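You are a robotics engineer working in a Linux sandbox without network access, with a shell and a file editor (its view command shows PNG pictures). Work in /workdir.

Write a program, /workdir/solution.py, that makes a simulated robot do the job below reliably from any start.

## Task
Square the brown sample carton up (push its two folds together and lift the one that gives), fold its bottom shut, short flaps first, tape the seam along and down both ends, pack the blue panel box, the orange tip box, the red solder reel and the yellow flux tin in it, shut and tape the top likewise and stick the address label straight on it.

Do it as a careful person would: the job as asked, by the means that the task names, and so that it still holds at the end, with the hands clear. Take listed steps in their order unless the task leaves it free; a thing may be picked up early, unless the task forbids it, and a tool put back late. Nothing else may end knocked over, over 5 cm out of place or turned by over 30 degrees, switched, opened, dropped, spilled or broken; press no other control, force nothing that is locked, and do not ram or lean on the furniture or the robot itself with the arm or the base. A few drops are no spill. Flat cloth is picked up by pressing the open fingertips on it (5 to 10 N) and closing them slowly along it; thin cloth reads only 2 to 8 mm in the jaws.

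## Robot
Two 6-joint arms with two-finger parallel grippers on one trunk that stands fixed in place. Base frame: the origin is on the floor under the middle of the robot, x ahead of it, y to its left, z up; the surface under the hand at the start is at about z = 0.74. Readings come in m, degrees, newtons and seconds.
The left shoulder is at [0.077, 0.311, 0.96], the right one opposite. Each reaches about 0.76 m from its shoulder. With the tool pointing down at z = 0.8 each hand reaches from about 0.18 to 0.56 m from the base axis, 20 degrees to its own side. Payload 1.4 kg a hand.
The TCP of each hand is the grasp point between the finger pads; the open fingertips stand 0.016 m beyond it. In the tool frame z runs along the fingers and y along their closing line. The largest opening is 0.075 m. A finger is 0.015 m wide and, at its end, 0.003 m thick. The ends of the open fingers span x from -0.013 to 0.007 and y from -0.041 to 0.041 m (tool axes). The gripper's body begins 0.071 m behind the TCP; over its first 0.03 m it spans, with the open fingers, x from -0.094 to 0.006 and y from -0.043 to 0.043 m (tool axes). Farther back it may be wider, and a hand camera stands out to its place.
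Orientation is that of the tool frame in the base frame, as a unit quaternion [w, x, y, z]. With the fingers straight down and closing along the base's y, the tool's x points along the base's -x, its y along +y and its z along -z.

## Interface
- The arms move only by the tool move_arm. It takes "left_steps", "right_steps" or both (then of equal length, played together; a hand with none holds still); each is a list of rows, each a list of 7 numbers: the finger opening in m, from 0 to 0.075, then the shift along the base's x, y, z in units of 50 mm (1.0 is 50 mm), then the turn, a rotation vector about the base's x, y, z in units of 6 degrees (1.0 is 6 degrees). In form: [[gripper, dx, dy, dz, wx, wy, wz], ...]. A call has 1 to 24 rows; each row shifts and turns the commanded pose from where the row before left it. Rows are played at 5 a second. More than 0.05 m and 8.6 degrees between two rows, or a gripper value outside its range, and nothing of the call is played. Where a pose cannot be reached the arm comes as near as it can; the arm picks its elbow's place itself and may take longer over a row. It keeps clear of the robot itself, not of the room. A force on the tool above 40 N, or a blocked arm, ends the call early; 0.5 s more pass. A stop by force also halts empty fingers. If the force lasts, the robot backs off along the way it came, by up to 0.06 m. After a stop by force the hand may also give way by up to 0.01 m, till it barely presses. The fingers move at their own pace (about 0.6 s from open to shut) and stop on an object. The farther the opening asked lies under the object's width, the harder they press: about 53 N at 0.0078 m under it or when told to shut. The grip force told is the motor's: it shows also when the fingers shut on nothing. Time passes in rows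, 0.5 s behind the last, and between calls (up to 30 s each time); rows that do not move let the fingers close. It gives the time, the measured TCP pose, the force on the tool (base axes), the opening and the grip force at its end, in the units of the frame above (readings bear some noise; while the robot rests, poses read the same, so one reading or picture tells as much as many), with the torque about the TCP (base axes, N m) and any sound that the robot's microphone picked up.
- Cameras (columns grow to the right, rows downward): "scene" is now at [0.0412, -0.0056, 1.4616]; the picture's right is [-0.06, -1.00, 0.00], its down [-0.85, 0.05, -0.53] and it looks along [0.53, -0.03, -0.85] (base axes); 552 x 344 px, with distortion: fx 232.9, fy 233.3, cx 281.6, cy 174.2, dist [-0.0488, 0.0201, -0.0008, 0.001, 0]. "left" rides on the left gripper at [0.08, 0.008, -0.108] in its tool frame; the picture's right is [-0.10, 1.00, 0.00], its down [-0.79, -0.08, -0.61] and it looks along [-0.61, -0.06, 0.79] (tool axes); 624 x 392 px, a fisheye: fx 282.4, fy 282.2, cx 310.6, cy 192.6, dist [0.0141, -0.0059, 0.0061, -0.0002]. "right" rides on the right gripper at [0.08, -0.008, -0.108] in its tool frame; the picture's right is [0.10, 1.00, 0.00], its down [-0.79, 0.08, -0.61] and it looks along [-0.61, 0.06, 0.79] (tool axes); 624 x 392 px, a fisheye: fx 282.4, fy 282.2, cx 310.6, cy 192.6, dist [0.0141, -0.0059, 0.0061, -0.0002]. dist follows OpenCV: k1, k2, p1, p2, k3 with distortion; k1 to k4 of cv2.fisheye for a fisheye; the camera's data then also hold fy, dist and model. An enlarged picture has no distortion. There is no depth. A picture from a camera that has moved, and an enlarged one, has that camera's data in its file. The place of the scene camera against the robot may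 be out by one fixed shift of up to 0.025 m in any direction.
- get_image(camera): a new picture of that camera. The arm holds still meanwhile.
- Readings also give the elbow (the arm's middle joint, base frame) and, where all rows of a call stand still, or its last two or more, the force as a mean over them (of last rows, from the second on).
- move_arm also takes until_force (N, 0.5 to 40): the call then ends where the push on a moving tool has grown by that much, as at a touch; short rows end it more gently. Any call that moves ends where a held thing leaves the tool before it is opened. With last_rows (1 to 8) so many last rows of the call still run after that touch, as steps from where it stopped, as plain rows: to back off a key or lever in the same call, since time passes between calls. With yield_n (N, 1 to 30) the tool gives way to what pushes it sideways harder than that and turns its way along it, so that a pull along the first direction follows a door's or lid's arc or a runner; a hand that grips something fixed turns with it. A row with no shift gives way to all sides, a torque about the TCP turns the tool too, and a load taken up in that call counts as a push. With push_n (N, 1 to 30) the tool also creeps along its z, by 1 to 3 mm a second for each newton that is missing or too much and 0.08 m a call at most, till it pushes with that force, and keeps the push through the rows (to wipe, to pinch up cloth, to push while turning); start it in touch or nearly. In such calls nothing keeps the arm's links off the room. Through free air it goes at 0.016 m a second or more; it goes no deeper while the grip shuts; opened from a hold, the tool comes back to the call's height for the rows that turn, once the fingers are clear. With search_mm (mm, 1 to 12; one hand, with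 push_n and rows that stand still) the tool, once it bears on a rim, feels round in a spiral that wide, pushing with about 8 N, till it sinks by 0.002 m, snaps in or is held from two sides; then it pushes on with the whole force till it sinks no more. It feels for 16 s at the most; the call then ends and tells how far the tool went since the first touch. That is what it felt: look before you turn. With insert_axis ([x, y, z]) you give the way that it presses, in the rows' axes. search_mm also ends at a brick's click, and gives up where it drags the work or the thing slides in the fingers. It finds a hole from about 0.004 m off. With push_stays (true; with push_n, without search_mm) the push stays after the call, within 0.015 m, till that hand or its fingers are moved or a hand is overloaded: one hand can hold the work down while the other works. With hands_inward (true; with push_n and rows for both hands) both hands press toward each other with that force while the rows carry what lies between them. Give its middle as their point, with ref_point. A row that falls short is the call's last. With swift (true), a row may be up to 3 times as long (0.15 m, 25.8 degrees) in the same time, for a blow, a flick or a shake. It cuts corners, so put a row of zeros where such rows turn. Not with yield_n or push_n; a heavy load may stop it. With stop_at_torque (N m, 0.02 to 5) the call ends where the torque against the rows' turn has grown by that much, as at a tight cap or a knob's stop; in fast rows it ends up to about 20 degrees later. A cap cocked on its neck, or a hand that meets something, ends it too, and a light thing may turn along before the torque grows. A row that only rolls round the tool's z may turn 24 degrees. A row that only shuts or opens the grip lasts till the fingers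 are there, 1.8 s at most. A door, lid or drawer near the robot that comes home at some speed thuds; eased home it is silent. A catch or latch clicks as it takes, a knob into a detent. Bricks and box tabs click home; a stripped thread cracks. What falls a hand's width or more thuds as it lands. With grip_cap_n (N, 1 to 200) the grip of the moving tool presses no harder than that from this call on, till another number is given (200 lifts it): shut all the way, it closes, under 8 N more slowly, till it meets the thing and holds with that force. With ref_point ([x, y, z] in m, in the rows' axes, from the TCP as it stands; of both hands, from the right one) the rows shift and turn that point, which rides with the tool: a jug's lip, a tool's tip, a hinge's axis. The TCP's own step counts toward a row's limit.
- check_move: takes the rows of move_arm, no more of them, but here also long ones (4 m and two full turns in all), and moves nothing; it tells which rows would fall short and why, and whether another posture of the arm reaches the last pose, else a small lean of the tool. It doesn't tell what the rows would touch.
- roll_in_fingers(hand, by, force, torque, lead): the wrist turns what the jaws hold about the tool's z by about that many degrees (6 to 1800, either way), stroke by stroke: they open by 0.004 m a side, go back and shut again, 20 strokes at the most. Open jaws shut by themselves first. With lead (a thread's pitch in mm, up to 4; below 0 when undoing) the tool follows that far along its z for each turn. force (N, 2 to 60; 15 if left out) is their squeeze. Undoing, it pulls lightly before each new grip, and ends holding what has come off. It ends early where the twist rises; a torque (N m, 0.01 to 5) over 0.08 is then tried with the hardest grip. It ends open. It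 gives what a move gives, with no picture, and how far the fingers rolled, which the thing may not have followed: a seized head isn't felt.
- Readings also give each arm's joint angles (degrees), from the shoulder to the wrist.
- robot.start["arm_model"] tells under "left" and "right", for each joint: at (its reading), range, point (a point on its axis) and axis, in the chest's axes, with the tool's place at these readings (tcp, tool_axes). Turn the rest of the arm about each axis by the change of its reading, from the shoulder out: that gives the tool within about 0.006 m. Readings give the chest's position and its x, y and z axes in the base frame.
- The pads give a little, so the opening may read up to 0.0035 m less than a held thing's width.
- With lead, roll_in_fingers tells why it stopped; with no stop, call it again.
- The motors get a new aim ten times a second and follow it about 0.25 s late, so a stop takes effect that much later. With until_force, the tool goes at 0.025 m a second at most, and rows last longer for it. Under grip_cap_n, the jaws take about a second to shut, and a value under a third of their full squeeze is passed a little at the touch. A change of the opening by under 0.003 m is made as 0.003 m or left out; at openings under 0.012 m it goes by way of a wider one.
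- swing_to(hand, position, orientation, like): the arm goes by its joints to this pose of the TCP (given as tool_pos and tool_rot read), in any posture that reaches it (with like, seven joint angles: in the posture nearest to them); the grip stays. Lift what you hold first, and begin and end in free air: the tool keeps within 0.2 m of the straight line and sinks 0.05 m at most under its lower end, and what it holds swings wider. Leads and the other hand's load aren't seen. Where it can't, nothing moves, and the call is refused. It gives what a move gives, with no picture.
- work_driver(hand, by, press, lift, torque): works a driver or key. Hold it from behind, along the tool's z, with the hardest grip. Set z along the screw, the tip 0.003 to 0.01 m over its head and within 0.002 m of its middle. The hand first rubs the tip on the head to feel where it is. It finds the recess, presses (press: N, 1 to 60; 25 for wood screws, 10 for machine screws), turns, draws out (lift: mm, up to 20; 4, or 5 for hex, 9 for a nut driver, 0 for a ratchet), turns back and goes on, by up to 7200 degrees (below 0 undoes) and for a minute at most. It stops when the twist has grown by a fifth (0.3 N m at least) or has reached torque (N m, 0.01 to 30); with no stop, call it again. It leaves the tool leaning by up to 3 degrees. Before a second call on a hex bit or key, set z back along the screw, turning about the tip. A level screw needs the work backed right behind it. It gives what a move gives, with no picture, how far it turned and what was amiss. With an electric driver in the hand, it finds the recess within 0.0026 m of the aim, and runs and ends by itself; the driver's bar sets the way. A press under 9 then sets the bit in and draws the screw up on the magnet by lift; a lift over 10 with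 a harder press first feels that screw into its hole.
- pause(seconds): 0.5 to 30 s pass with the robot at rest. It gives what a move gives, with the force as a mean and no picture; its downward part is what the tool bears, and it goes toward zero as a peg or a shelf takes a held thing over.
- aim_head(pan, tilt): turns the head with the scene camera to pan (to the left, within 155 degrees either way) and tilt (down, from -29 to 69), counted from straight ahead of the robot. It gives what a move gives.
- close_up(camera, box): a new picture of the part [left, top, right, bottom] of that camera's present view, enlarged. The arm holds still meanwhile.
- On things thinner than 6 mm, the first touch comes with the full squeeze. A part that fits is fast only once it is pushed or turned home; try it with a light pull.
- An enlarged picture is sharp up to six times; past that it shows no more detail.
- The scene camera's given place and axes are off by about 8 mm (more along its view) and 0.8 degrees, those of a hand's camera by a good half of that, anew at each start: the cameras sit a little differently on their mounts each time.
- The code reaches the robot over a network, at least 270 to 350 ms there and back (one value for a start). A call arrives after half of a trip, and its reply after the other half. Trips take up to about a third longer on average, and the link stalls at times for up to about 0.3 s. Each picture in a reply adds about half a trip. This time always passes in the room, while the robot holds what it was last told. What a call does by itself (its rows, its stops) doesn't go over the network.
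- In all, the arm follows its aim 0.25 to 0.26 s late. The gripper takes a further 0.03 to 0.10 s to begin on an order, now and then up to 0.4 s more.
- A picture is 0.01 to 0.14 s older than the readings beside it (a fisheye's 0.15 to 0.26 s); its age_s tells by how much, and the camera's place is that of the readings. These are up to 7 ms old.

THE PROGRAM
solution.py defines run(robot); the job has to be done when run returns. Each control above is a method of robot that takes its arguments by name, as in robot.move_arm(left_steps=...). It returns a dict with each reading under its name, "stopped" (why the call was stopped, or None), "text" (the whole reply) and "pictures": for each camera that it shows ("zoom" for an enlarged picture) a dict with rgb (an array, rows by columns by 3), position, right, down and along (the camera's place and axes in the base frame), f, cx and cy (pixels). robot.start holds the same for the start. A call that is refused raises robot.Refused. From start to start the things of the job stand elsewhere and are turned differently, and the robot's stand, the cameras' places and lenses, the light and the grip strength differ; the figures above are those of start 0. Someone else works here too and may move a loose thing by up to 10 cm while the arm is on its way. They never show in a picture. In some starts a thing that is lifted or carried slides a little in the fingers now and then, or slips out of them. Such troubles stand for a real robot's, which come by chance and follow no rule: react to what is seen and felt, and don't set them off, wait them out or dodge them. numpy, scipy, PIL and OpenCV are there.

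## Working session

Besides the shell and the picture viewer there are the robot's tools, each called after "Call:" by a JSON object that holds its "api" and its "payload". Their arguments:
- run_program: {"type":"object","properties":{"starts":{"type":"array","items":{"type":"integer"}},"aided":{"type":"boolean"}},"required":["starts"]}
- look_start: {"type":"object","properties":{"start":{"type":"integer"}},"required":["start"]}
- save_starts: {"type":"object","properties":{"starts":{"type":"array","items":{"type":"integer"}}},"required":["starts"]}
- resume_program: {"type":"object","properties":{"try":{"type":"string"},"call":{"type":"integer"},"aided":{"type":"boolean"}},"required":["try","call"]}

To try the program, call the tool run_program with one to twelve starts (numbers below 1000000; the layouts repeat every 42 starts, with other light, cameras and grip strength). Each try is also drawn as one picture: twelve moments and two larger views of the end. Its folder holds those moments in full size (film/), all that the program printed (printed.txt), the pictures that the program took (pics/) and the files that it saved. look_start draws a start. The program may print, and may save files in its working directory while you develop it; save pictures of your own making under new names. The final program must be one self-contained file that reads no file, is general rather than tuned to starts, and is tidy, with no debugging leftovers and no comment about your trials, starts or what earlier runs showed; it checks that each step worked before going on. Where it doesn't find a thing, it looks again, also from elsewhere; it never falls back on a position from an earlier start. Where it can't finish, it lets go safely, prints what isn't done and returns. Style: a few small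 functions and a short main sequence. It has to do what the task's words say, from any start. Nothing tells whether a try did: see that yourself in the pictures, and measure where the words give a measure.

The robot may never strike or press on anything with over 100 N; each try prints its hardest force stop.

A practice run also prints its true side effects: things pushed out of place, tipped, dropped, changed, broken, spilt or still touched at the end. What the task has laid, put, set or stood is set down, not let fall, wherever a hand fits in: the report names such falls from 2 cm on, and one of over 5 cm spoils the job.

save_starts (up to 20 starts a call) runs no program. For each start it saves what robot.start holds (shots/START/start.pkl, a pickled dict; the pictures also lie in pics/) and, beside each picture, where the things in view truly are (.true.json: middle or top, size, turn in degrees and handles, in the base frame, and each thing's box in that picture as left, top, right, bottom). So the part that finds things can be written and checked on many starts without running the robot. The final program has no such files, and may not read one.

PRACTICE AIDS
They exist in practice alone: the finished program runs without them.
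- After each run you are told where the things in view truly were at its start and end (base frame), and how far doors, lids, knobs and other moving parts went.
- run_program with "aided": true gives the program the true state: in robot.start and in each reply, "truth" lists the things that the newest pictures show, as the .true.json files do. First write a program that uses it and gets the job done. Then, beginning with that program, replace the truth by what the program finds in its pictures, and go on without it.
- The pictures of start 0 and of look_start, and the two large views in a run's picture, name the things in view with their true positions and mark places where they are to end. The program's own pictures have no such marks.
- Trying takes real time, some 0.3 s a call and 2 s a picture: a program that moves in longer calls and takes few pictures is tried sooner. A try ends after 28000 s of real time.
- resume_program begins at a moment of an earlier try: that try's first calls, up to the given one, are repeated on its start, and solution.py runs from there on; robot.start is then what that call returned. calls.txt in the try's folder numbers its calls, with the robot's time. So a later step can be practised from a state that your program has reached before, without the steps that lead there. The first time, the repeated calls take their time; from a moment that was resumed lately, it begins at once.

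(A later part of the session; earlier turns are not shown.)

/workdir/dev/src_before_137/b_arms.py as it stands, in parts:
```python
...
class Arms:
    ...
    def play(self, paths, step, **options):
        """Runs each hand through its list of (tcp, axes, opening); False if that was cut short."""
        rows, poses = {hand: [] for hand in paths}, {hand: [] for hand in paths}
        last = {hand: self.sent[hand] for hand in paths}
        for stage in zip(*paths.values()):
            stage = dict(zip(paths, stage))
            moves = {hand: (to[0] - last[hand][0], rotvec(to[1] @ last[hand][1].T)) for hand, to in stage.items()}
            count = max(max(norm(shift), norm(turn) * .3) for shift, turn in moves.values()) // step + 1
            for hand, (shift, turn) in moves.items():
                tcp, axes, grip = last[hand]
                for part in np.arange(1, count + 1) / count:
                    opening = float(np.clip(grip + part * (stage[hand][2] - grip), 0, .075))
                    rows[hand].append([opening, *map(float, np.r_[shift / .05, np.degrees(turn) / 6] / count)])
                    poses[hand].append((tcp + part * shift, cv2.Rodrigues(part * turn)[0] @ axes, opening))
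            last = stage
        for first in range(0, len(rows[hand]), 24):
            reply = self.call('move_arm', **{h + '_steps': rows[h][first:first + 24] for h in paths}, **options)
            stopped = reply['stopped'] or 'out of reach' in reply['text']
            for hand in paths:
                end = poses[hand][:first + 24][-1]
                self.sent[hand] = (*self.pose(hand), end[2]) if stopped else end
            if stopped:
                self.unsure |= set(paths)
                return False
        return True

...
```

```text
truly, at the end (base frame, m): brown sample carton middle [0.353, -0.026, 0.79], turned 89.0 degrees; blue panel box middle [0.759, 0.234, 0.759], turned -17.0 degrees; orange tip box middle [0.599, -0.431, 0.752], turned -138.0 degrees; red solder reel middle [0.612, 0.319, 0.756], turned 150.0 degrees; yellow flux tin middle [0.443, -0.392, 0.755], turned 170.0 degrees; address label middle [0.448, 0.335, 0.815], turned -90.0 degrees; label feeder middle [0.481, 0.335, 0.777], turned -90.0 degrees; brown sample carton right top flap middle [0.43, 0.114, 0.862], turned to -42.7 degrees (shut 90.0, open 0.0); brown sample carton right wall middle [0.431, 0.088, 0.79], turned to 87.5 degrees (shut 90.0, open 0.0); brown sample carton right bottom flap middle [0.432, 0.05, 0.747], turned to 91.2 degrees (shut 90.0, open 0.0); brown sample carton back wall middle [0.507, -0.021, 0.79], turned to 92.5 degrees (shut 90.0, open 0.0); brown sample carton back top flap middle [0.507, -0.021, 0.876], turned to -0.5 degrees (shut 90.0, open 0.0); brown sample carton back bottom flap middle [0.469, -0.021, 0.742], turned to 89.9 degrees (shut 90.0, open 0.0); brown sample carton left top flap middle [0.43, -0.161, 0.862], turned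 to -42.5 degrees (shut 90.0, open 0.0); brown sample carton front bottom flap middle [0.391, -0.026, 0.742], turned to 89.9 degrees (shut 90.0, open 0.0); leaflet middle [0.909, 0.005, 0.873], turned -90.0 degrees
truly, parts that move: brown sample carton left bottom flap turns from 90 (shut) to 0 (open) degrees: 0 at the start, 0 to 143.7 on the way, 89.7 at the end; brown sample carton front bottom flap turns from 90 (shut) to 0 (open) degrees: 0 at the start, 0 to 90.4 on the way, 89.9 at the end; brown sample carton left wall turns from 90 (shut) to 0 (open) degrees: 2 at the start, 2 to 135 on the way, 87.5 at the end; brown sample carton left top flap turns from 90 (shut) to 0 (open) degrees: 0 at the start, -73.5 to 0.1 on the way, -42.5 at the end; brown sample carton back bottom flap turns from 90 (shut) to 0 (open) degrees: 0 at the start, -2.8 to 90.4 on the way, 89.9 at the end; brown sample carton front top flap turns from 90 (shut) to 0 (open) degrees: 0 at the start, -1.1 to 6.5 on the way, 0.4 at the end; brown sample carton back wall turns from 90 (shut) to 0 (open) degrees: 178 at the start, 45 to 178 on the way, 92.5 at the end; brown sample carton right bottom flap turns from 90 (shut) to 0 (open) degrees: -0 at the start, -0 to 155.8 on the way, 91.2 at the end

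start 45: the program ran to its end; ended at 1214 s after 590 calls; force stops 0; side effects: none; picture: runs/140_start45/film.png
truly, at the start (base frame, m): blue panel box middle [0.69, 0.201, 0.759], turned 168.0 degrees; brown sample carton inside top [0.418, 0.1, 0.818], turned -90.0 degrees; orange tip box middle [0.687, -0.369, 0.752], turned -111.0 degrees; red solder reel middle [0.642, 0.086, 0.756], turned 136.0 degrees; yellow flux tin middle [0.596, -0.426, 0.755], turned 62.0 degrees; address label middle [0.398, 0.335, 0.815], turned -90.0 degrees; brown sample carton left bottom flap middle [0.378, 0.135, 0.748], turned to 0.0 degrees (shut 90.0, open 0.0); brown sample carton front bottom flap middle [0.374, 0.1, 0.742], turned to 0.0 degrees (shut 90.0, open 0.0); brown sample carton left wall middle [0.46, 0.135, 0.748], turned to 2.0 degrees (shut 90.0, open 0.0); label feeder middle [0.431, 0.335, 0.777], turned -90.0 degrees; brown sample carton back bottom flap middle [0.374, -0.05, 0.751], turned to 0.0 degrees (shut 90.0, open 0.0); brown sample carton left top flap middle [0.542, 0.135, 0.748], turned to 0.0 degrees (shut 90.0, open 0.0); brown sample carton front top flap middle [0.546, 0.1, 0.742], turned to 0.0 degrees (shut 90.0, open 0.0); brown sample carton right bottom flap middle [0.378, -0.085, 0.744], turned to -0.0 degrees (shut 90.0, open 0.0); brown sample carton back wall middle [0.46, -0.05, 0.751], turned to 178.0 degrees (shut 90.0, open 0.0); red tape gun middle [0.469, -0.256, 0.769], turned 10.0 degrees
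truly, at the end (base frame, m): brown sample carton middle [0.309, -0.024, 0.79], turned 92.0 degrees; blue panel box middle [0.724, 0.271, 0.759], turned 163.0 degrees; brown sample carton inside top [0.386, -0.021, 0.748], turned 92.0 degrees; orange tip box middle [0.687, -0.369, 0.752], turned -111.0 degrees; red solder reel middle [0.642, 0.086, 0.756], turned 136.0 degrees; yellow flux tin middle [0.596, -0.426, 0.755], turned 62.0 degrees; address label middle [0.398, 0.335, 0.815], turned -90.0 degrees; label feeder middle [0.431, 0.335, 0.777], turned -90.0 degrees; brown sample carton right top flap middle [0.381, 0.119, 0.861], turned to -44.9 degrees (shut 90.0, open 0.0); brown sample carton right wall middle [0.383, 0.092, 0.79], turned to 88.8 degrees (shut 90.0, open 0.0); red tape gun middle [0.331, -0.478, 0.769], turned 40.0 degrees; brown sample carton right bottom flap middle [0.384, 0.054, 0.746], turned to 89.7 degrees (shut 90.0, open 0.0); brown sample carton back wall middle [0.463, -0.016, 0.79], turned to 91.2 degrees (shut 90.0, open 0.0); brown sample carton back top flap middle [0.463, -0.016, 0.877], turned to -0.4 degrees (shut 90.0, open 0.0); brown sample carton left top flap middle [0.391, -0.158, 0.862], turned to -44.3 degrees (shut 90.0, open 0.0); brown sample carton back bottom flap middle [0.425, -0.017, 0.742], turned to 89.9 degrees (shut 90.0, open 0.0)
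truly, parts that move: brown sample carton left bottom flap turns from 90 (shut) to 0 (open) degrees: 0 at the start, 0 to 150.5 on the way, 89.7 at the end; brown sample carton front bottom flap turns from 90 (shut) to 0 (open) degrees: 0 at the start, 0 to 90.4 on the way, 89.9 at the end; brown sample carton left wall turns from 90 (shut) to 0 (open) degrees: 2 at the start, 2 to 135 on the way, 88.8 at the end; brown sample carton back bottom flap turns from 90 (shut) to 0 (open) degrees: 0 at the start, -2.7 to 90.4 on the way, 89.9 at the end; brown sample carton left top flap turns from 90 (shut) to 0 (open) degrees: 0 at the start, -76.4 to 0 on the way, -44.3 at the end; brown sample carton front top flap turns from 90 (shut) to 0 (open) degrees: 0 at the start, -0.4 to 1.3 on the way, 0.4 at the end; brown sample carton right bottom flap turns from 90 (shut) to 0 (open) degrees: -0 at the start, -0 to 141.6 on the way, 89.7 at the end; brown sample carton back wall turns from 90 (shut) to 0 (open) degrees: 178 at the start, 45 to 178 on the way, 91.2 at the end

start 46: the program ran to its end; ended at 2175 s after 1133 calls; force stops 0; side effects: none; picture: runs/140_start46/film.png
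truly, at the start (base frame, m): brown sample carton middle [0.51, 0.05, 0.742], turned -90.0 degrees; blue panel box middle [0.633, 0.26, 0.759], turned -102.0 degrees; brown sample carton inside top [0.468, 0.05, 0.818], turned -90.0 degrees; orange tip box middle [0.666, -0.494, 0.752], turned 159.0 degrees; red solder reel middle [0.644, 0.4, 0.756], turned 17.0 degrees; yellow flux tin middle [0.73, -0.236, 0.755], turned 110.0 degrees; address label middle [0.448, 0.285, 0.815], turned -90.0 degrees; red tape gun middle [0.519, -0.306, 0.769], turned 10.0 degrees; label feeder middle [0.481, 0.285, 0.777], turned -90.0 degrees; brown sample carton right bottom flap middle [0.428, -0.135, 0.744], turned to -0.0 degrees (shut 90.0, open 0.0); brown sample carton back bottom flap middle [0.424, -0.1, 0.751], turned to 0.0 degrees (shut 90.0, open 0.0)
truly, at the end (base frame, m): brown sample carton middle [0.478, 0.031, 0.79], turned -44.0 degrees; blue panel box middle [0.39, -0.042, 0.765], turned -39.0 degrees; brown sample carton inside top [0.425, -0.024, 0.748], turned -44.0 degrees; orange tip box middle [0.478, -0.028, 0.759], turned 137.0 degrees; red solder reel middle [0.388, 0.047, 0.763], turned 164.0 degrees; yellow flux tin middle [0.451, -0.083, 0.762], turned 60.0 degrees; address label middle [0.408, -0.05, 0.84], turned -134.0 degrees; label feeder middle [0.481, 0.285, 0.777], turned -90.0 degrees; red tape gun middle [0.514, -0.306, 0.769], turned 13.0 degrees; brown sample carton back wall middle [0.371, -0.079, 0.79], turned to 90.2 degrees (shut 90.0, open 0.0); brown sample carton back top flap middle [0.398, -0.052, 0.838], turned to 90.0 degrees (shut 90.0, open 0.0); brown sample carton left wall middle [0.344, 0.054, 0.79], turned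 to 89.8 degrees (shut 90.0, open 0.0); brown sample carton right top flap middle [0.478, -0.075, 0.834], turned to 89.7 degrees (shut 90.0, open 0.0); brown sample carton left top flap middle [0.372, 0.027, 0.834], turned to 89.7 degrees (shut 90.0, open 0.0); brown sample carton right wall middle [0.505, -0.102, 0.79], turned to 89.8 degrees (shut 90.0, open 0.0)
truly, parts that move: brown sample carton right bottom flap turns from 90 (shut) to 0 (open) degrees: -0 at the start, -0.1 to 155.2 on the way, 89.7 at the end; brown sample carton back bottom flap turns from 90 (shut) to 0 (open) degrees: 0 at the start, -4.2 to 90.3 on the way, 90 at the end; brown sample carton left bottom flap turns from 90 (shut) to 0 (open) degrees: 0 at the start, 0 to 141 on the way, 89.7 at the end; brown sample carton back wall turns from 90 (shut) to 0 (open) degrees: 178 at the start, 45 to 178 on the way, 90.2 at the end; brown sample carton right wall turns from 90 (shut) to 0 (open) degrees: 2 at the start, 2 to 135 on the way, 89.8 at the end; brown sample carton back top flap turns from 90 (shut) to 0 (open) degrees: 0 at the start, -1.6 to 90.3 on the way, 90 at the end; brown sample carton front bottom flap turns from 90 (shut) to 0 (open) degrees: 0 at the start, 0 to 90.3 on the way, 90 at the end; brown sample carton front top flap turns from 90 (shut) to 0 (open) degrees: 0 at the start, -1.1 to 90.3 on the way, 90 at the end

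start 47: the program ran to its end; ended at 2336 s after 1273 calls; force stops 0; side effects: none; picture: runs/140_start47/film.png
truly, at the start (base frame, m): blue panel box middle [0.661, 0.412, 0.759], turned 131.0 degrees; brown sample carton inside top [0.428, 0.09, 0.818], turned -92.0 degrees; orange tip box middle [0.611, -0.453, 0.752], turned 57.0 degrees; red solder reel middle [0.686, 0.068, 0.756], turned -16.0 degrees; yellow flux tin middle [0.412, -0.435, 0.755], turned 71.0 degrees; address label middle [0.481, 0.309, 0.815], turned -92.0 degrees; brown sample carton left bottom flap middle [0.389, 0.127, 0.748], turned to 0.0 degrees (shut 90.0, open 0.0); brown sample carton front bottom flap middle [0.384, 0.092, 0.742], turned to 0.0 degrees (shut 90.0, open 0.0); brown sample carton left wall middle [0.471, 0.124, 0.748], turned to 2.0 degrees (shut 90.0, open 0.0); brown sample carton back bottom flap middle [0.377, -0.058, 0.751], turned to 0.0 degrees (shut 90.0, open 0.0); brown sample carton right bottom flap middle [0.38, -0.093, 0.744], turned to -0.0 degrees (shut 90.0, open 0.0); brown sample carton left top flap middle [0.554, 0.12, 0.748], turned to 0.0 degrees (shut 90.0, open 0.0); brown sample carton back wall middle [0.464, -0.061, 0.751], turned to 178.0 degrees (shut 90.0, open 0.0); label feeder middle [0.514, 0.308, 0.777], turned -92.0 degrees; brown sample carton front top flap middle [0.556, 0.085, 0.742], turned to 0.0 degrees (shut 90.0, open 0.0); red tape gun middle [0.469, -0.256, 0.769], turned 10.0 degrees
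truly, at the end (base frame, m): brown sample carton middle [0.439, 0.039, 0.79], turned -42.0 degrees; blue panel box middle [0.37, -0.044, 0.764], turned -41.0 degrees; brown sample carton inside top [0.388, -0.019, 0.748], turned -42.0 degrees; orange tip box middle [0.419, -0.016, 0.758], turned -39.0 degrees; red solder reel middle [0.362, 0.036, 0.763], turned 140.0 degrees; yellow flux tin middle [0.424, -0.082, 0.762], turned 41.0 degrees; address label middle [0.376, -0.048, 0.841], turned -130.0 degrees; red tape gun middle [0.468, -0.255, 0.769], turned 13.0 degrees; label feeder middle [0.513, 0.308, 0.777], turned -92.0 degrees; brown sample carton back wall middle [0.337, -0.076, 0.79], turned to 90.2 degrees (shut 90.0, open 0.0); brown sample carton back top flap middle [0.362, -0.048, 0.839], turned to 89.2 degrees (shut 90.0, open 0.0); brown sample carton right top flap middle [0.443, -0.068, 0.834], turned to 89.6 degrees (shut 90.0, open 0.0); brown sample carton left wall middle [0.304, 0.055, 0.79], turned to 89.8 degrees (shut 90.0, open 0.0); brown sample carton left top flap middle [0.333, 0.03, 0.834], turned to 89.6 degrees (shut 90.0, open 0.0); brown sample carton right wall middle [0.471, -0.093, 0.79], turned to 89.8 degrees (shut 90.0, open 0.0); brown sample carton back bottom flap middle [0.362, -0.048, 0.742], turned to 90.0 degrees (shut 90.0, open 0.0)
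truly, parts that move: brown sample carton left bottom flap turns from 90 (shut) to 0 (open) degrees: 0 at the start, -0.2 to 146.4 on the way, 89.7 at the end; brown sample carton front bottom flap turns from 90 (shut) to 0 (open) degrees: 0 at the start, 0 to 90.3 on the way, 90 at the end; brown sample carton left wall turns from 90 (shut) to 0 (open) degrees: 2 at the start, 2 to 135 on the way, 89.8 at the end; brown sample carton back bottom flap turns from 90 (shut) to 0 (open) degrees: 0 at the start, -6.3 to 90.5 on the way, 90 at the end; brown sample carton right bottom flap turns from 90 (shut) to 0 (open) degrees: -0 at the start, -0 to 163.4 on the way, 89.7 at the end; brown sample carton left top flap turns from 90 (shut) to 0 (open) degrees: 0 at the start, -19.5 to 135.3 on the way, 89.6 at the end; brown sample carton back wall turns from 90 (shut) to 0 (open) degrees: 178 at the start, 45 to 178 on the way, 90.2 at the end; brown sample carton front top flap turns from 90 (shut) to 0 (open) degrees: 0 at the start, -0.8 to 90.3 on the way, 89.3 at the end

start 50: the program ran to its end; ended at 2117 s after 1115 calls; force stops 1, the hardest at 43 N; side effects: none; picture: runs/140_start50/film.png
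truly, at the start (base frame, m): blue panel box middle [0.54, 0.332, 0.759], turned -57.0 degrees; brown sample carton inside top [0.267, 0.156, 0.818], turned -106.0 degrees; orange tip box middle [0.258, -0.423, 0.752], turned -114.0 degrees; red solder reel middle [0.389, 0.353, 0.756], turned -101.0 degrees; yellow flux tin middle [0.466, -0.479, 0.755], turned 55.0 degrees; address label middle [0.235, 0.345, 0.815], turned -88.0 degrees; label feeder middle [0.268, 0.346, 0.777], turned -88.0 degrees; brown sample carton left wall middle [0.317, 0.178, 0.748], turned to 2.0 degrees (shut 90.0, open 0.0); brown sample carton left bottom flap middle [0.237, 0.201, 0.748], turned to 0.0 degrees (shut 90.0, open 0.0); red tape gun middle [0.319, -0.256, 0.769], turned 10.0 degrees; brown sample carton left top flap middle [0.396, 0.156, 0.748], turned to 0.0 degrees (shut 90.0, open 0.0); brown sample carton front bottom flap middle [0.224, 0.168, 0.742], turned to 0.0 degrees (shut 90.0, open 0.0); brown sample carton front top flap middle [0.39, 0.121, 0.742], turned to 0.0 degrees (shut 90.0, open 0.0); brown sample carton back wall middle [0.266, 0.0, 0.751], turned to 178.0 degrees (shut 90.0, open 0.0); brown sample carton back bottom flap middle [0.183, 0.024, 0.751], turned to 0.0 degrees (shut 90.0, open 0.0); brown sample carton back top flap middle [0.349, -0.023, 0.751], turned to 0.0 degrees (shut 90.0, open 0.0)
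truly, at the end (base frame, m): brown sample carton middle [0.406, 0.032, 0.79], turned -40.0 degrees; blue panel box middle [0.327, -0.039, 0.765], turned 137.0 degrees; brown sample carton inside top [0.357, -0.026, 0.748], turned -40.0 degrees; orange tip box middle [0.416, -0.036, 0.759], turned 141.0 degrees; red solder reel middle [0.31, 0.045, 0.763], turned 32.0 degrees; yellow flux tin middle [0.397, -0.095, 0.762], turned 36.0 degrees; address label middle [0.326, -0.05, 0.841], turned -129.0 degrees; label feeder middle [0.246, 0.349, 0.777], turned -90.0 degrees; red tape gun middle [0.333, -0.254, 0.769], turned 12.0 degrees; brown sample carton back wall middle [0.307, -0.085, 0.79], turned to 90.2 degrees (shut 90.0, open 0.0); brown sample carton back top flap middle [0.332, -0.056, 0.839], turned to 88.8 degrees (shut 90.0, open 0.0); brown sample carton right top flap middle [0.413, -0.074, 0.834], turned to 89.6 degrees (shut 90.0, open 0.0); brown sample carton right wall middle [0.442, -0.099, 0.79], turned to 89.8 degrees (shut 90.0, open 0.0); brown sample carton left wall middle [0.271, 0.046, 0.79], turned to 89.8 degrees (shut 90.0, open 0.0); brown sample carton left top flap middle [0.3, 0.021, 0.834], turned to 89.6 degrees (shut 90.0, open 0.0); brown sample carton back bottom flap middle [0.332, -0.056, 0.742], turned to 89.9 degrees (shut 90.0, open 0.0)
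truly, parts that move: brown sample carton left wall turns from 90 (shut) to 0 (open) degrees: 2 at the start, 2 to 135 on the way, 89.8 at the end; brown sample carton left bottom flap turns from 90 (shut) to 0 (open) degrees: 0 at the start, 0 to 142.7 on the way, 89.7 at the end; brown sample carton left top flap turns from 90 (shut) to 0 (open) degrees: 0 at the start, -71.6 to 127.9 on the way, 89.6 at the end; brown sample carton front bottom flap turns from 90 (shut) to 0 (open) degrees: 0 at the start, 0 to 90.3 on the way, 89.9 at the end; brown sample carton front top flap turns from 90 (shut) to 0 (open) degrees: 0 at the start, -1.3 to 90.3 on the way, 89.1 at the end; brown sample carton back wall turns from 90 (shut) to 0 (open) degrees: 178 at the start, 45 to 178 on the way, 90.2 at the end; brown sample carton back bottom flap turns from 90 (shut) to 0 (open) degrees: 0 at the start, -2.7 to 90.3 on the way, 89.9 at the end; brown sample carton back top flap turns from 90 (shut) to 0 (open) degrees: 0 at the start, -0.9 to 90.3 on the way, 88.8 at the end

start 51: the program ran to its end; ended at 1969 s after 1058 calls; force stops 0; side effects: none; picture: runs/140_start51/film.png
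truly, at the start (base frame, m): blue panel box middle [0.586, 0.061, 0.759], turned -110.0 degrees; brown sample carton inside top [0.368, 0.05, 0.818], turned -90.0 degrees; orange tip box middle [0.47, -0.479, 0.752], turned -31.0 degrees; red solder reel middle [0.484, 0.419, 0.756], turned 13.0 degrees; yellow flux tin middle [0.362, -0.455, 0.755], turned -89.0 degrees; address label middle [0.348, 0.285, 0.815], turned -90.0 degrees; brown sample carton left bottom flap middle [0.328, 0.085, 0.748], turned to 0.0 degrees (shut 90.0, open 0.0); label feeder middle [0.381, 0.285, 0.777], turned -90.0 degrees; brown sample carton front bottom flap middle [0.324, 0.05, 0.742], turned to 0.0 degrees (shut 90.0, open 0.0); brown sample carton left wall middle [0.41, 0.085, 0.748], turned to 2.0 degrees (shut 90.0, open 0.0); brown sample carton left top flap middle [0.492, 0.085, 0.748], turned to 0.0 degrees (shut 90.0, open 0.0); red tape gun middle [0.419, -0.306, 0.769], turned 10.0 degrees; brown sample carton front top flap middle [0.496, 0.05, 0.742], turned to 0.0 degrees (shut 90.0, open 0.0); brown sample carton back bottom flap middle [0.324, -0.1, 0.751], turned to 0.0 degrees (shut 90.0, open 0.0); brown sample carton back wall middle [0.41, -0.1, 0.751], turned to 178.0 degrees (shut 90.0, open 0.0); brown sample carton right bottom flap middle [0.328, -0.135, 0.744], turned to -0.0 degrees (shut 90.0, open 0.0)
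truly, at the end (base frame, m): brown sample carton middle [0.441, 0.036, 0.79], turned -42.0 degrees; blue panel box middle [0.366, -0.041, 0.764], turned -44.0 degrees; brown sample carton inside top [0.39, -0.021, 0.748], turned -42.0 degrees; orange tip box middle [0.438, -0.024, 0.759], turned -38.0 degrees; red solder reel middle [0.358, 0.044, 0.763], turned 133.0 degrees; yellow flux tin middle [0.419, -0.085, 0.762], turned -103.0 degrees; address label middle [0.373, -0.05, 0.84], turned -133.0 degrees; label feeder middle [0.381, 0.285, 0.777], turned -90.0 degrees; red tape gun middle [0.415, -0.307, 0.769], turned 13.0 degrees; brown sample carton back wall middle [0.338, -0.077, 0.79], turned to 90.0 degrees (shut 90.0, open 0.0); brown sample carton left wall middle [0.307, 0.055, 0.79], turned to 90.0 degrees (shut 90.0, open 0.0); brown sample carton back top flap middle [0.363, -0.049, 0.838], turned to 90.2 degrees (shut 90.0, open 0.0); brown sample carton left top flap middle [0.335, 0.029, 0.834], turned to 89.9 degrees (shut 90.0, open 0.0); brown sample carton right top flap middle [0.444, -0.07, 0.834], turned to 89.9 degrees (shut 90.0, open 0.0); brown sample carton right wall middle [0.472, -0.096, 0.79], turned to 90.0 degrees (shut 90.0, open 0.0)
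truly, parts that move: brown sample carton left bottom flap turns from 90 (shut) to 0 (open) degrees: 0 at the start, 0 to 148.1 on the way, 89.7 at the end; brown sample carton front bottom flap turns from 90 (shut) to 0 (open) degrees: 0 at the start, 0 to 90.3 on the way, 90 at the end; brown sample carton left wall turns from 90 (shut) to 0 (open) degrees: 2 at the start, 2 to 135 on the way, 90 at the end; brown sample carton left top flap turns from 90 (shut) to 0 (open) degrees: 0 at the start, -76.4 to 134.6 on the way, 89.9 at the end; brown sample carton front top flap turns from 90 (shut) to 0 (open) degrees: 0 at the start, -0.5 to 90.3 on the way, 89.9 at the end; brown sample carton back bottom flap turns from 90 (shut) to 0 (open) degrees: 0 at the start, -3 to 90.3 on the way, 90 at the end; brown sample carton back wall turns from 90 (shut) to 0 (open) degrees: 178 at the start, 45 to 178 on the way, 90 at the end; brown sample carton right bottom flap turns from 90 (shut) to 0 (open) degrees: -0 at the start, -0 to 148.6 on the way, 89.7 at the end

start 53: the program ran to its end; ended at 2014 s after 1081 calls; force stops 0; side effects: none; picture: runs/140_start53/film.png
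truly, at the start (base frame, m): brown sample carton middle [0.51, 0.05, 0.742], turned -90.0 degrees; blue panel box middle [0.46, 0.398, 0.759], turned -22.0 degrees; brown sample carton inside top [0.468, 0.05, 0.818], turned -90.0 degrees; orange tip box middle [0.644, -0.521, 0.752], turned -128.0 degrees; red solder reel middle [0.599, 0.251, 0.756], turned 158.0 degrees; yellow flux tin middle [0.516, -0.478, 0.755], turned 15.0 degrees; address label middle [0.448, 0.285, 0.815], turned -90.0 degrees; label feeder middle [0.481, 0.285, 0.777], turned -90.0 degrees; red tape gun middle [0.519, -0.306, 0.769], turned 10.0 degrees; brown sample carton right bottom flap middle [0.428, -0.135, 0.744], turned to -0.0 degrees (shut 90.0, open 0.0); brown sample carton back bottom flap middle [0.424, -0.1, 0.751], turned to 0.0 degrees (shut 90.0, open 0.0)
truly, at the end (base frame, m): brown sample carton middle [0.472, 0.042, 0.79], turned -39.0 degrees; blue panel box middle [0.404, -0.036, 0.764], turned 141.0 degrees; brown sample carton inside top [0.423, -0.018, 0.748], turned -39.0 degrees; orange tip box middle [0.469, -0.01, 0.759], turned 142.0 degrees; red solder reel middle [0.388, 0.047, 0.763], turned -56.0 degrees; yellow flux tin middle [0.46, -0.081, 0.762], turned -1.0 degrees; address label middle [0.426, -0.049, 0.84], turned -128.0 degrees; label feeder middle [0.481, 0.285, 0.777], turned -90.0 degrees; red tape gun middle [0.515, -0.307, 0.769], turned 10.0 degrees; brown sample carton back wall middle [0.374, -0.077, 0.79], turned to 90.1 degrees (shut 90.0, open 0.0); brown sample carton left wall middle [0.336, 0.053, 0.79], turned to 89.9 degrees (shut 90.0, open 0.0); brown sample carton left top flap middle [0.366, 0.029, 0.834], turned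 to 89.8 degrees (shut 90.0, open 0.0); brown sample carton back top flap middle [0.399, -0.048, 0.838], turned to 90.1 degrees (shut 90.0, open 0.0); brown sample carton right top flap middle [0.48, -0.064, 0.834], turned to 89.8 degrees (shut 90.0, open 0.0)
truly, parts that move: brown sample carton right bottom flap turns from 90 (shut) to 0 (open) degrees: -0 at the start, -0 to 145.6 on the way, 89.7 at the end; brown sample carton back bottom flap turns from 90 (shut) to 0 (open) degrees: 0 at the start, -1.8 to 90.4 on the way, 90 at the end; brown sample carton left bottom flap turns from 90 (shut) to 0 (open) degrees: 0 at the start, 0 to 153.8 on the way, 89.7 at the end; brown sample carton back wall turns from 90 (shut) to 0 (open) degrees: 178 at the start, 45.2 to 178 on the way, 90.1 at the end; brown sample carton right wall turns from 90 (shut) to 0 (open) degrees: 2 at the start, 2 to 134.8 on the way, 89.9 at the end; brown sample carton back top flap turns from 90 (shut) to 0 (open) degrees: 0 at the start, -1.5 to 90.3 on the way, 90.1 at the end; brown sample carton front bottom flap turns from 90 (shut) to 0 (open) degrees: 0 at the start, 0 to 90.4 on the way, 90 at the end; brown sample carton front top flap turns from 90 (shut) to 0 (open) degrees: 0 at the start, -0.8 to 90.3 on the way, 90.1 at the end
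```

```bash
cd /workdir; dev/s2 140 6
```

```text
--- 140_start2 tape 685 t=1231 
 ! 81 ['(left hand):  40 N']
 moved carton 17 0.369
 ! 96 ['(left hand):  51 N']
 ! 117 ['(left hand):  46 N']
 ! 126 ['(right hand): the held thing left the tool']
 ! 137 ['(left hand):  48 N']
--- 140_start12 home 1623 t=2997  label skew 1.6977 true [ -4 -33 100] 2.0
 PRINT kept old spot carton 0.025
 ! 369 ['(right hand): the arm was blocked']
 taped False [0, 0, 0, 0, 0, 0, 0, 0, 0, 0, 46]
 ! 416 ['left hand out of reach: row 1 (row 1: joint 4 at its end (1 is at the shoulder); short by 0.037 m and 6.0 
 PRINT Taping once more, as the roller slid off the carton.
 taped False [0, 0, 16, 41, 39, 39, 37, 38, 0, 0, 47]
--- 140_start16 long 215 t=435 
 ! 331 ["right hand out of reach: row 1 (row 1: the arm would meet the robot's body; short by 0.009 m and 0.0 degre
 ! 342 ["right hand out of reach: row 1 (row 1: the arm would meet the robot's body; short by 0.007 m and 0.0 degre
 ! 353 ["right hand out of reach: row 1 (row 1: the arm would meet the robot's body; short by 0.005 m and 0.0 degre
 ! 364 ["right hand out of reach: row 1 (row 1: the arm would meet the robot's body; short by 0.006 m and 0.0 degre
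 raise Trouble('the tape gun cannot be gripped')
<run_path>.Trouble: the tape gun cannot be gripped
--- 140_start19 short 187 t=378 
 ! 66 ['(left hand):  42 N']
 moved carton 194 1.889
 moved carton 177 1.547
 moved carton 99 0.396
 moved carton 189 0.218
 raise Trouble('the %s does not stay in one place' % name)
--- 140_start42 tape2 1061 t=2013 
 ! 942 ['(right hand): the held thing left the tool']
 PRINT Taping once more, as the tape gun slipped out.
 PRINT fallen gun Gun(roll=0) (0.292,-0.538,48,0) [0.297, -0.544, 0.769] 48.0 0
 raise Trouble('the label is not on the carton')
<run_path>.Trouble: the label is not on the carton
--- 140_start43 over 533 t=1037 
 ! 214 ['(left hand): the held thing left the tool']
 taped False [0, 0, 0, 2, 39, 39, 38, 38, 38, 39, 0]
 ! 668 ["left hand out of reach: row 18 (row 18: the arm can't take that pose from this posture; short by 0.011 m a
 ! 717 ['(left hand):  40 N']
 raise Trouble('the %s cannot be gripped' % name)
<run_path>.Trouble: the blue panel box cannot be gripped
--- 140_start45 over 426 t=862 
 raise Trouble('the %s cannot be gripped' % name)
<run_path>.Trouble: the blue panel box cannot be gripped
--- 140_start46 home 1133 t=2174  label skew 1.1789 true [ 6 -30 100] 0.0
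 moved carton 20 0.095
 in carton yellow False [-58 27 22] yaw -73 tilt 0
 ! 670 ["right hand out of reach: row 6 (row 6: the arm can't take that pose from this posture; short by 0.007 m an
--- 140_start47 home 1273 t=2335  label skew 1.5158 true [ 10 -29 101] 2.0
--- 140_start50 home 1115 t=2117  label skew 0.7579 true [ -8 -38 101] 1.0
 ! 666 ['(right hand):  43 N']
 ! 704 ['(left hand): the held thing left the tool']
 ! 814 ['right hand out of reach: row 2 (row 2: the arm would meet the other arm; short by 0.008 m and 0.0 degrees)
--- 140_start51 home 1058 t=1968  label skew 0.0 true [ 7 -33 100] -1.0
--- 140_start53 home 1081 t=2013  label skew 2.3579 true [ 22 -22 100] 1.0
 ! 1038 ['right hand out of reach: row 19 (row 19: joint 4 at its end (1 is at the shoulder); short by 0.013 m and 
```

```bash
cd /workdir; L(){ d=runs/140_start$1; sed -E 's/ +/ /g; s/ tilt / /; s/ (b|f|l|r)(bf|tf|w)=-?[0-9]+//g; s/move_arm //' $d/log.txt | grep -v -E '^#[0-9]+ aim' ; }; echo 45; L 45 | awk '/^== over/{p=1} p' | cut -c1-110 | grep -v -E '^ (File|f\(|~|D\.tag|\^)' | head -42; echo 43; L 43 | awk '/^== over/{p=1} p' | cut -c1-100 | grep -v -E '^ (File|f\(|~|D\.tag|\^)|find carton' | head -36
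```

```text
45
== over call 426 t=862
#430 t=872 find carton (0.385,-0.024,-88,2) m0.00 err 0,-1,0 90
#447 t=912 find carton (0.384,-0.020,-88,-43) m0.01 err -2,0,0 90
#450 t=921 find box (0.691,0.204,-10,0) m0.10 err 1,3,2
 no match blue panel box
#460 t=940 find box (0.727,0.275,-16,0) m0.10 err 2,4,0
#462 t=947 find box (0.727,0.275,-16,0) m0.09 err 2,4,0
#466 t=958 find box (0.727,0.276,-17,0) m0.08 err 2,5,0
#468 t=961 find box (0.726,0.275,-16,0) m0.08 err 1,4,1
#472 t=972 find box (0.727,0.276,-16,0) m0.09 err 2,5,1
#474 t=975 find box (0.726,0.275,-16,0) m0.09 err 1,4,1
#479 t=987 find box (0.727,0.276,-16,0) m0.09 err 2,5,1
 hand sees blue [-5 2] 1
#496 t=1017 find box (0.726,0.275,-16,0) m0.09 err 1,4,1
#498 t=1023 find box (0.726,0.275,-16,0) m0.08 err 1,4,1
#504 t=1036 find box (0.727,0.276,-16,0) m0.09 err 2,5,1
#506 t=1039 find box (0.726,0.275,-16,0) m0.09 err 1,4,1
#511 t=1051 find box (0.726,0.276,-16,0) m0.08 err 1,5,1
#513 t=1054 find box (0.726,0.275,-16,0) m0.09 err 1,4,1
#518 t=1066 find box (0.726,0.276,-16,0) m0.09 err 1,5,1
 no match blue panel box
#529 t=1084 find box (0.726,0.275,-16,0) m0.09 err 1,4,1
#531 t=1091 find box (0.726,0.275,-16,0) m0.09 err 1,4,1
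#536 t=1103 find box (0.726,0.276,-16,0) m0.08 err 2,5,1
#538 t=1105 find box (0.726,0.275,-16,0) m0.09 err 2,4,1
#543 t=1117 find box (0.726,0.276,-16,0) m0.08 err 2,5,1
#545 t=1120 find box (0.726,0.275,-16,0) m0.09 err 2,4,1
#550 t=1132 find box (0.726,0.276,-16,0) m0.08 err 2,5,0
 no match blue panel box
#561 t=1151 find box (0.726,0.276,-16,0) m0.10 err 2,5,0
#563 t=1158 find box (0.726,0.275,-16,0) m0.09 err 2,4,0
#568 t=1170 find box (0.726,0.276,-16,0) m0.09 err 2,5,1
#570 t=1172 find box (0.725,0.275,-16,0) m0.09 err 1,4,1
#575 t=1184 find box (0.726,0.275,-15,0) m0.09 err 2,4,2
#577 t=1188 find box (0.725,0.275,-15,0) m0.11 err 1,4,2
#582 t=1200 find box (0.726,0.275,-15,0) m0.09 err 2,4,2
 no match blue panel box
Traceback (most recent call last):
<run_path>.Trouble: the blue panel box cannot be gripped

43
== over call 533 t=1037
#570 t=1128 find box (0.687,0.179,-8,0) m0.12 err -5,-4,1
 hand sees blue [61 41] 1
#580 t=1147 find box (0.752,0.221,-8,0) m0.12 err -6,-5,0
#582 t=1152 find box (0.753,0.221,-8,0) m0.12 err -5,-5,0
#588 t=1166 find box (0.753,0.223,-10,0) m0.06 err -5,-5,1
#590 t=1170 find box (0.750,0.222,-9,0) m0.13 err -8,-6,2
#596 t=1184 find box (0.753,0.230,-18,0) m0.08 err -6,-4,0
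#598 t=1188 find box (0.753,0.229,-16,0) m0.09 err -6,-5,0
 no match blue panel box
 no match blue panel box
#610 t=1211 find box (0.753,0.229,-16,0) m0.10 err -6,-5,1
 hand sees blue [-6 0] -5
#627 t=1244 find box (0.754,0.229,-16,0) m0.10 err -5,-5,0
#629 t=1249 find box (0.754,0.229,-16,0) m0.10 err -5,-5,0
 no match blue panel box
#641 t=1272 find box (0.753,0.229,-15,0) m0.10 err -6,-5,2
#643 t=1277 find box (0.753,0.228,-16,0) m0.10 err -6,-6,0
 no match blue panel box
#654 t=1299 find box (0.754,0.229,-16,0) m0.09 err -5,-5,0
#656 t=1304 find box (0.754,0.229,-16,0) m0.09 err -5,-5,0
 no match blue panel box
#667 t=1326 find box (0.753,0.228,-16,0) m0.09 err -6,-6,0
 ! 668 ["left hand out of reach: row 18 (row 18: the arm can't take that pose from this posture; sho
 hand sees blue [-5 1] -1
#686 t=1361 find box (0.753,0.228,-16,0) m0.10 err -6,-6,0
#688 t=1366 find box (0.753,0.228,-16,0) m0.10 err -6,-6,0
 no match blue panel box
#698 t=1388 find box (0.753,0.229,-15,0) m0.10 err -6,-5,2
#700 t=1393 find box (0.754,0.229,-16,0) m0.09 err -5,-5,0
 no match blue panel box
 no match blue panel box
#712 t=1416 find box (0.754,0.229,-16,0) m0.10 err -5,-5,0
#714 t=1421 find box (0.753,0.228,-16,0) m0.09 err -6,-6,0
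 ! 717 ['stopped in row 18 (left hand): the force on the tool passed its limit at 40 N']
#719 t=1431 find box (0.754,0.229,-16,0) m0.06 err -5,-5,0
```

```bash
cd /workdir; L(){ d=runs/140_start$1; sed -E 's/ +/ /g; s/ tilt / /; s/move_arm //' $d/log.txt | grep -v -E '^#[0-9]+ aim|^ (File|f\(|~|D\.tag|\^)' ; }; echo 2; L 2 | sed -E 's/ (b|f|l|r)(bf|tf)=-?[0-9]+//g' | awk '/^== aside/{p=1} /^== stand/{p=0} p' | cut -c1-100 | head -30;  L 2 | sed -E 's/ (b|f|l|r)(bf|tf|w)=-?[0-9]+//g' | awk '/^== tape/{p=1} p' | cut -c1-100 | head -32; echo 19; L 19 | awk '/^== stand/{p=1} p' | cut -c1-150 | head -16
```

```text
2
== aside call 53 t=83
#54 t=83 find carton (0.465,-0.004,-107,0) m0.03 err 0,2,1 0 rw=2
#57 t=98 find carton (0.466,-0.004,-107,0) m0.02 err 1,2,1 0 bw=178 lw=2 rw=2
#60 t=107 find carton (0.404,-0.012,-87,0) m0.02 err 0,0,0 0 bw=178 lw=2 rw=2
#63 t=118 find carton (0.398,0.059,-86,2) m0.05 err -3,-4,1 0 bw=178 lw=2 rw=2
 ! 81 ['stopped in row 7 (left hand): the force on the tool passed its limit at 40 N']
#85 t=155 find carton (0.402,0.031,-83,61) m0.07 err 22,3,5 14 bw=125 lw=54 rw=54
#90 t=160 find carton (0.394,0.029,-79,14) m0.05 err 0,1,2 0 bw=157 lw=22
 moved carton 17 0.369
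#93 t=164 find carton (0.394,0.027,-79,15) m0.04 err 0,-1,2 0 bw=157 lw=22 rw=22
 ! 96 ['stopped in row 6 (left hand): the force on the tool passed its limit at 51 N']
#109 t=188 find carton (0.387,0.057,-80,2) m0.03 err -1,-3,1 0 bw=173 lw=6 rw=6
#110 t=188 find carton (0.401,-0.014,-79,0) m0.01 err 1,0,1 0 bw=173 lw=6 rw=6
#115 t=200 find carton (0.386,0.059,-79,2) m0.03 err -2,-1,1 0 bw=173 lw=6 rw=6
 ! 117 ['stopped in row 7 (left hand): the force on the tool passed its limit at 46 N']
 ! 126 ['stopped in row 13 (right hand): the held thing left the tool']
#129 t=226 find carton (0.380,0.062,-78,10) m0.04 err -1,-1,2 0 bw=163 lw=16 rw=16
#130 t=226 find carton (0.400,-0.011,-78,0) m0.05 err 7,0,2 0 bw=163 lw=16 rw=16
#135 t=236 find carton (0.381,0.060,-79,10) m0.04 err 0,-3,2 0 bw=163 lw=16 rw=16
 ! 137 ['stopped in row 7 (left hand): the force on the tool passed its limit at 48 N']
#173 t=332 find carton (0.396,-0.020,-82,85) m0.03 err -1,2,0 0 bw=93 lw=86 rw=86
== square call 174 t=332
#180 t=347 find carton (0.395,-0.027,-81,88) m0.03 err -2,-5,1 0 bw=93 lw=86 rw=86
#189 t=371 find carton (0.382,-0.021,-83,81) m0.05 err 2,-4,1 90 bw=96 lw=84 rw=84
== tape call 685 t=1231
#688 t=1239 find carton (0.400,-0.024,-40,86) m0.04 err 1,1,0 90
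#696 t=1258 find carton (0.388,-0.020,-90,78) m0.03 err 0,-2,0 90
#699 t=1264 find carton (0.388,-0.020,-90,76) m0.03 err 0,-2,0 90
#710 t=1289 find carton (0.398,-0.113,-98,0) m0.06 err 129,-16,-4 91
#714 t=1301 find carton (0.404,-0.135,-100,0) m0.05 err 118,-27,2 90
 moved carton 26 0.254
#719 t=1317 find carton (0.398,-0.140,-99,0) m0.05 err 118,-26,3 88
#728 t=1331 find carton (0.419,-0.164,-105,0) m0.05 err 114,-36,3 83
#734 t=1351 find carton (0.423,-0.165,-105,0) m0.04 err 114,-36,2 90
#742 t=1362 find carton (0.500,-0.183,-137,0) m0.06 err 84,-87,2 90
#748 t=1379 find carton (0.498,-0.180,-136,0) m0.03 err 82,-85,3 90
#756 t=1390 find carton (0.535,-0.208,-142,0) m0.03 err 72,-88,4 90
#762 t=1407 find carton (0.535,-0.209,-143,0) m0.04 err 72,-89,3 90
#770 t=1418 find carton (0.563,-0.242,-149,0) m0.04 err 61,-94,3 90
Traceback (most recent call last):
<run_path>.Trouble: the carton cannot be stood up

real 1734 sim 1418 calls 770
19
== stand call 136 t=297
#137 t=297 find carton (0.399,-0.018,-88,88) m0.02 err 4,-3,0 90 bbf=1 btf=0 bw=91 fbf=0 lbf=0 lw=88 rbf=0 rw=88
 shear -1.1
#140 t=306 find carton (0.399,-0.018,-88,88) m0.02 err 4,-3,0 90 bbf=1 bw=91 fbf=0 lbf=0 ltf=1 lw=88 rbf=0 rtf=0 rw=88
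#186 t=378 find carton (0.398,-0.091,-88,95) m0.06 err 4,0,-1 90 bbf=-1 bw=94 fbf=0 lbf=24 ltf=1 lw=85 rbf=36 rtf=0 rw=85
== short call 187 t=378
#190 t=391 find carton (0.430,-0.223,-122,-1) m0.02 err 3,-3,-2 90 bbf=-2 btf=1 bw=92 fbf=0 lbf=24 lw=87 rbf=68 rtf=0 rw=87
 moved carton 194 1.889
 low comfort pinched 0.19
 no match carton
#195 t=399 find carton (0.394,-0.338,-154,-35) m0.09 err 29,-10,-28 89 bbf=-1 btf=0 bw=92 fbf=0 lbf=24 lw=87 rbf=82 rtf=0 rw=87
 moved carton 177 1.547
#198 t=409 find carton (0.376,-0.292,-182,-60) m0.11 err 33,27,82 89 bbf=-2 btf=1 bw=96 lbf=24 ltf=1 lw=83 rbf=39 rtf=1 rw=83
 moved carton 99 0.396
#201 t=415 find carton (0.337,-0.306,-267,4) m0.07 err 3,-2,0 90 bbf=-1 bw=95 fbf=0 lbf=24 ltf=1 lw=84 rbf=39 rtf=1 rw=84
 moved carton 189 0.218
```

```bash
cd /workdir; L(){ d=runs/140_start$1; sed -E 's/ +/ /g; s/ tilt / /; s/move_arm //;s/ (b|f|l|r)(bf|tf|w)=-?[0-9]+//g' $d/log.txt | grep -v -E '^#[0-9]+ aim|^ (File|f\(|~|D\.tag|\^)' ; }; echo 16; L 16 | grep -E 'gun|handle|!' | cut -c1-100 | head -16; echo 42; L 42 | awk '/^== tape2/{p=1} p' | cut -c1-130 | head -24; ls runs/140_start42/*.png | tr '\n' ' ' | sed 's/runs.140_start42.//g' | tr ' ' '\n' | grep -E 'label|ov1[01]' | tr '\n' ' '
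```

```text
16
#26 t=45 find gun (0.368,-0.255,11,0) m0.01 err -1,1,0
#34 t=54 find gun (0.368,-0.256,10,0) m0.01 err -1,0,0
 handle seen [0 6]
#48 t=77 find gun (0.260,-0.377,50,0) m0.01 err -3,-1,0
#229 t=466 find gun (0.260,-0.377,50,0) m0.01 err -3,-1,0
 handle seen [ 3 -5]
 ! 284 ['heard: snap']
#294 t=569 find gun (0.255,-0.377,50,0) m0.01 err -4,-1,0
#327 t=657 find gun (0.256,-0.378,50,0) m0.01 err -4,-2,0
 handle seen [ 4 -5]
 ! 331 ["right hand out of reach: row 1 (row 1: the arm would meet the robot's body; short by 0.009 
#339 t=671 find gun (0.256,-0.378,50,0) m0.01 err -4,-2,0
 handle seen [ 3 -5]
 ! 342 ["right hand out of reach: row 1 (row 1: the arm would meet the robot's body; short by 0.007 
#350 t=684 find gun (0.256,-0.378,50,0) m0.01 err -4,-2,0
 handle seen [ 3 -5]
42
== tape2 call 1061 t=2013
#1062 t=2013 find feeder (0.357,0.292,-103,0) m0.18 err 1,-1,0
 scoop 0.97 slope 55 [-0.2 -1. 1. -0.2]
 scoop 0.97 slope 55 [-0.2 -1. 1. -0.2]
 no match label feeder
#1066 t=2024 find feeder (0.357,0.292,-103,0) m0.19 err 1,-1,0
#1081 t=2049 find carton (0.390,-0.024,-33,90) m0.03 err 0,0,0 90
 label skew in hand (np.float64(-0.7), np.int64(8)) [0.356, -0.037, 0.919] 12.0 21
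#1123 t=2126 find carton (0.390,-0.023,-33,90) m0.03 err 1,0,0 90
Traceback (most recent call last):
<run_path>.Trouble: the label is not on the carton

real 2669 sim 2126 calls 1123
label1086.png 
```

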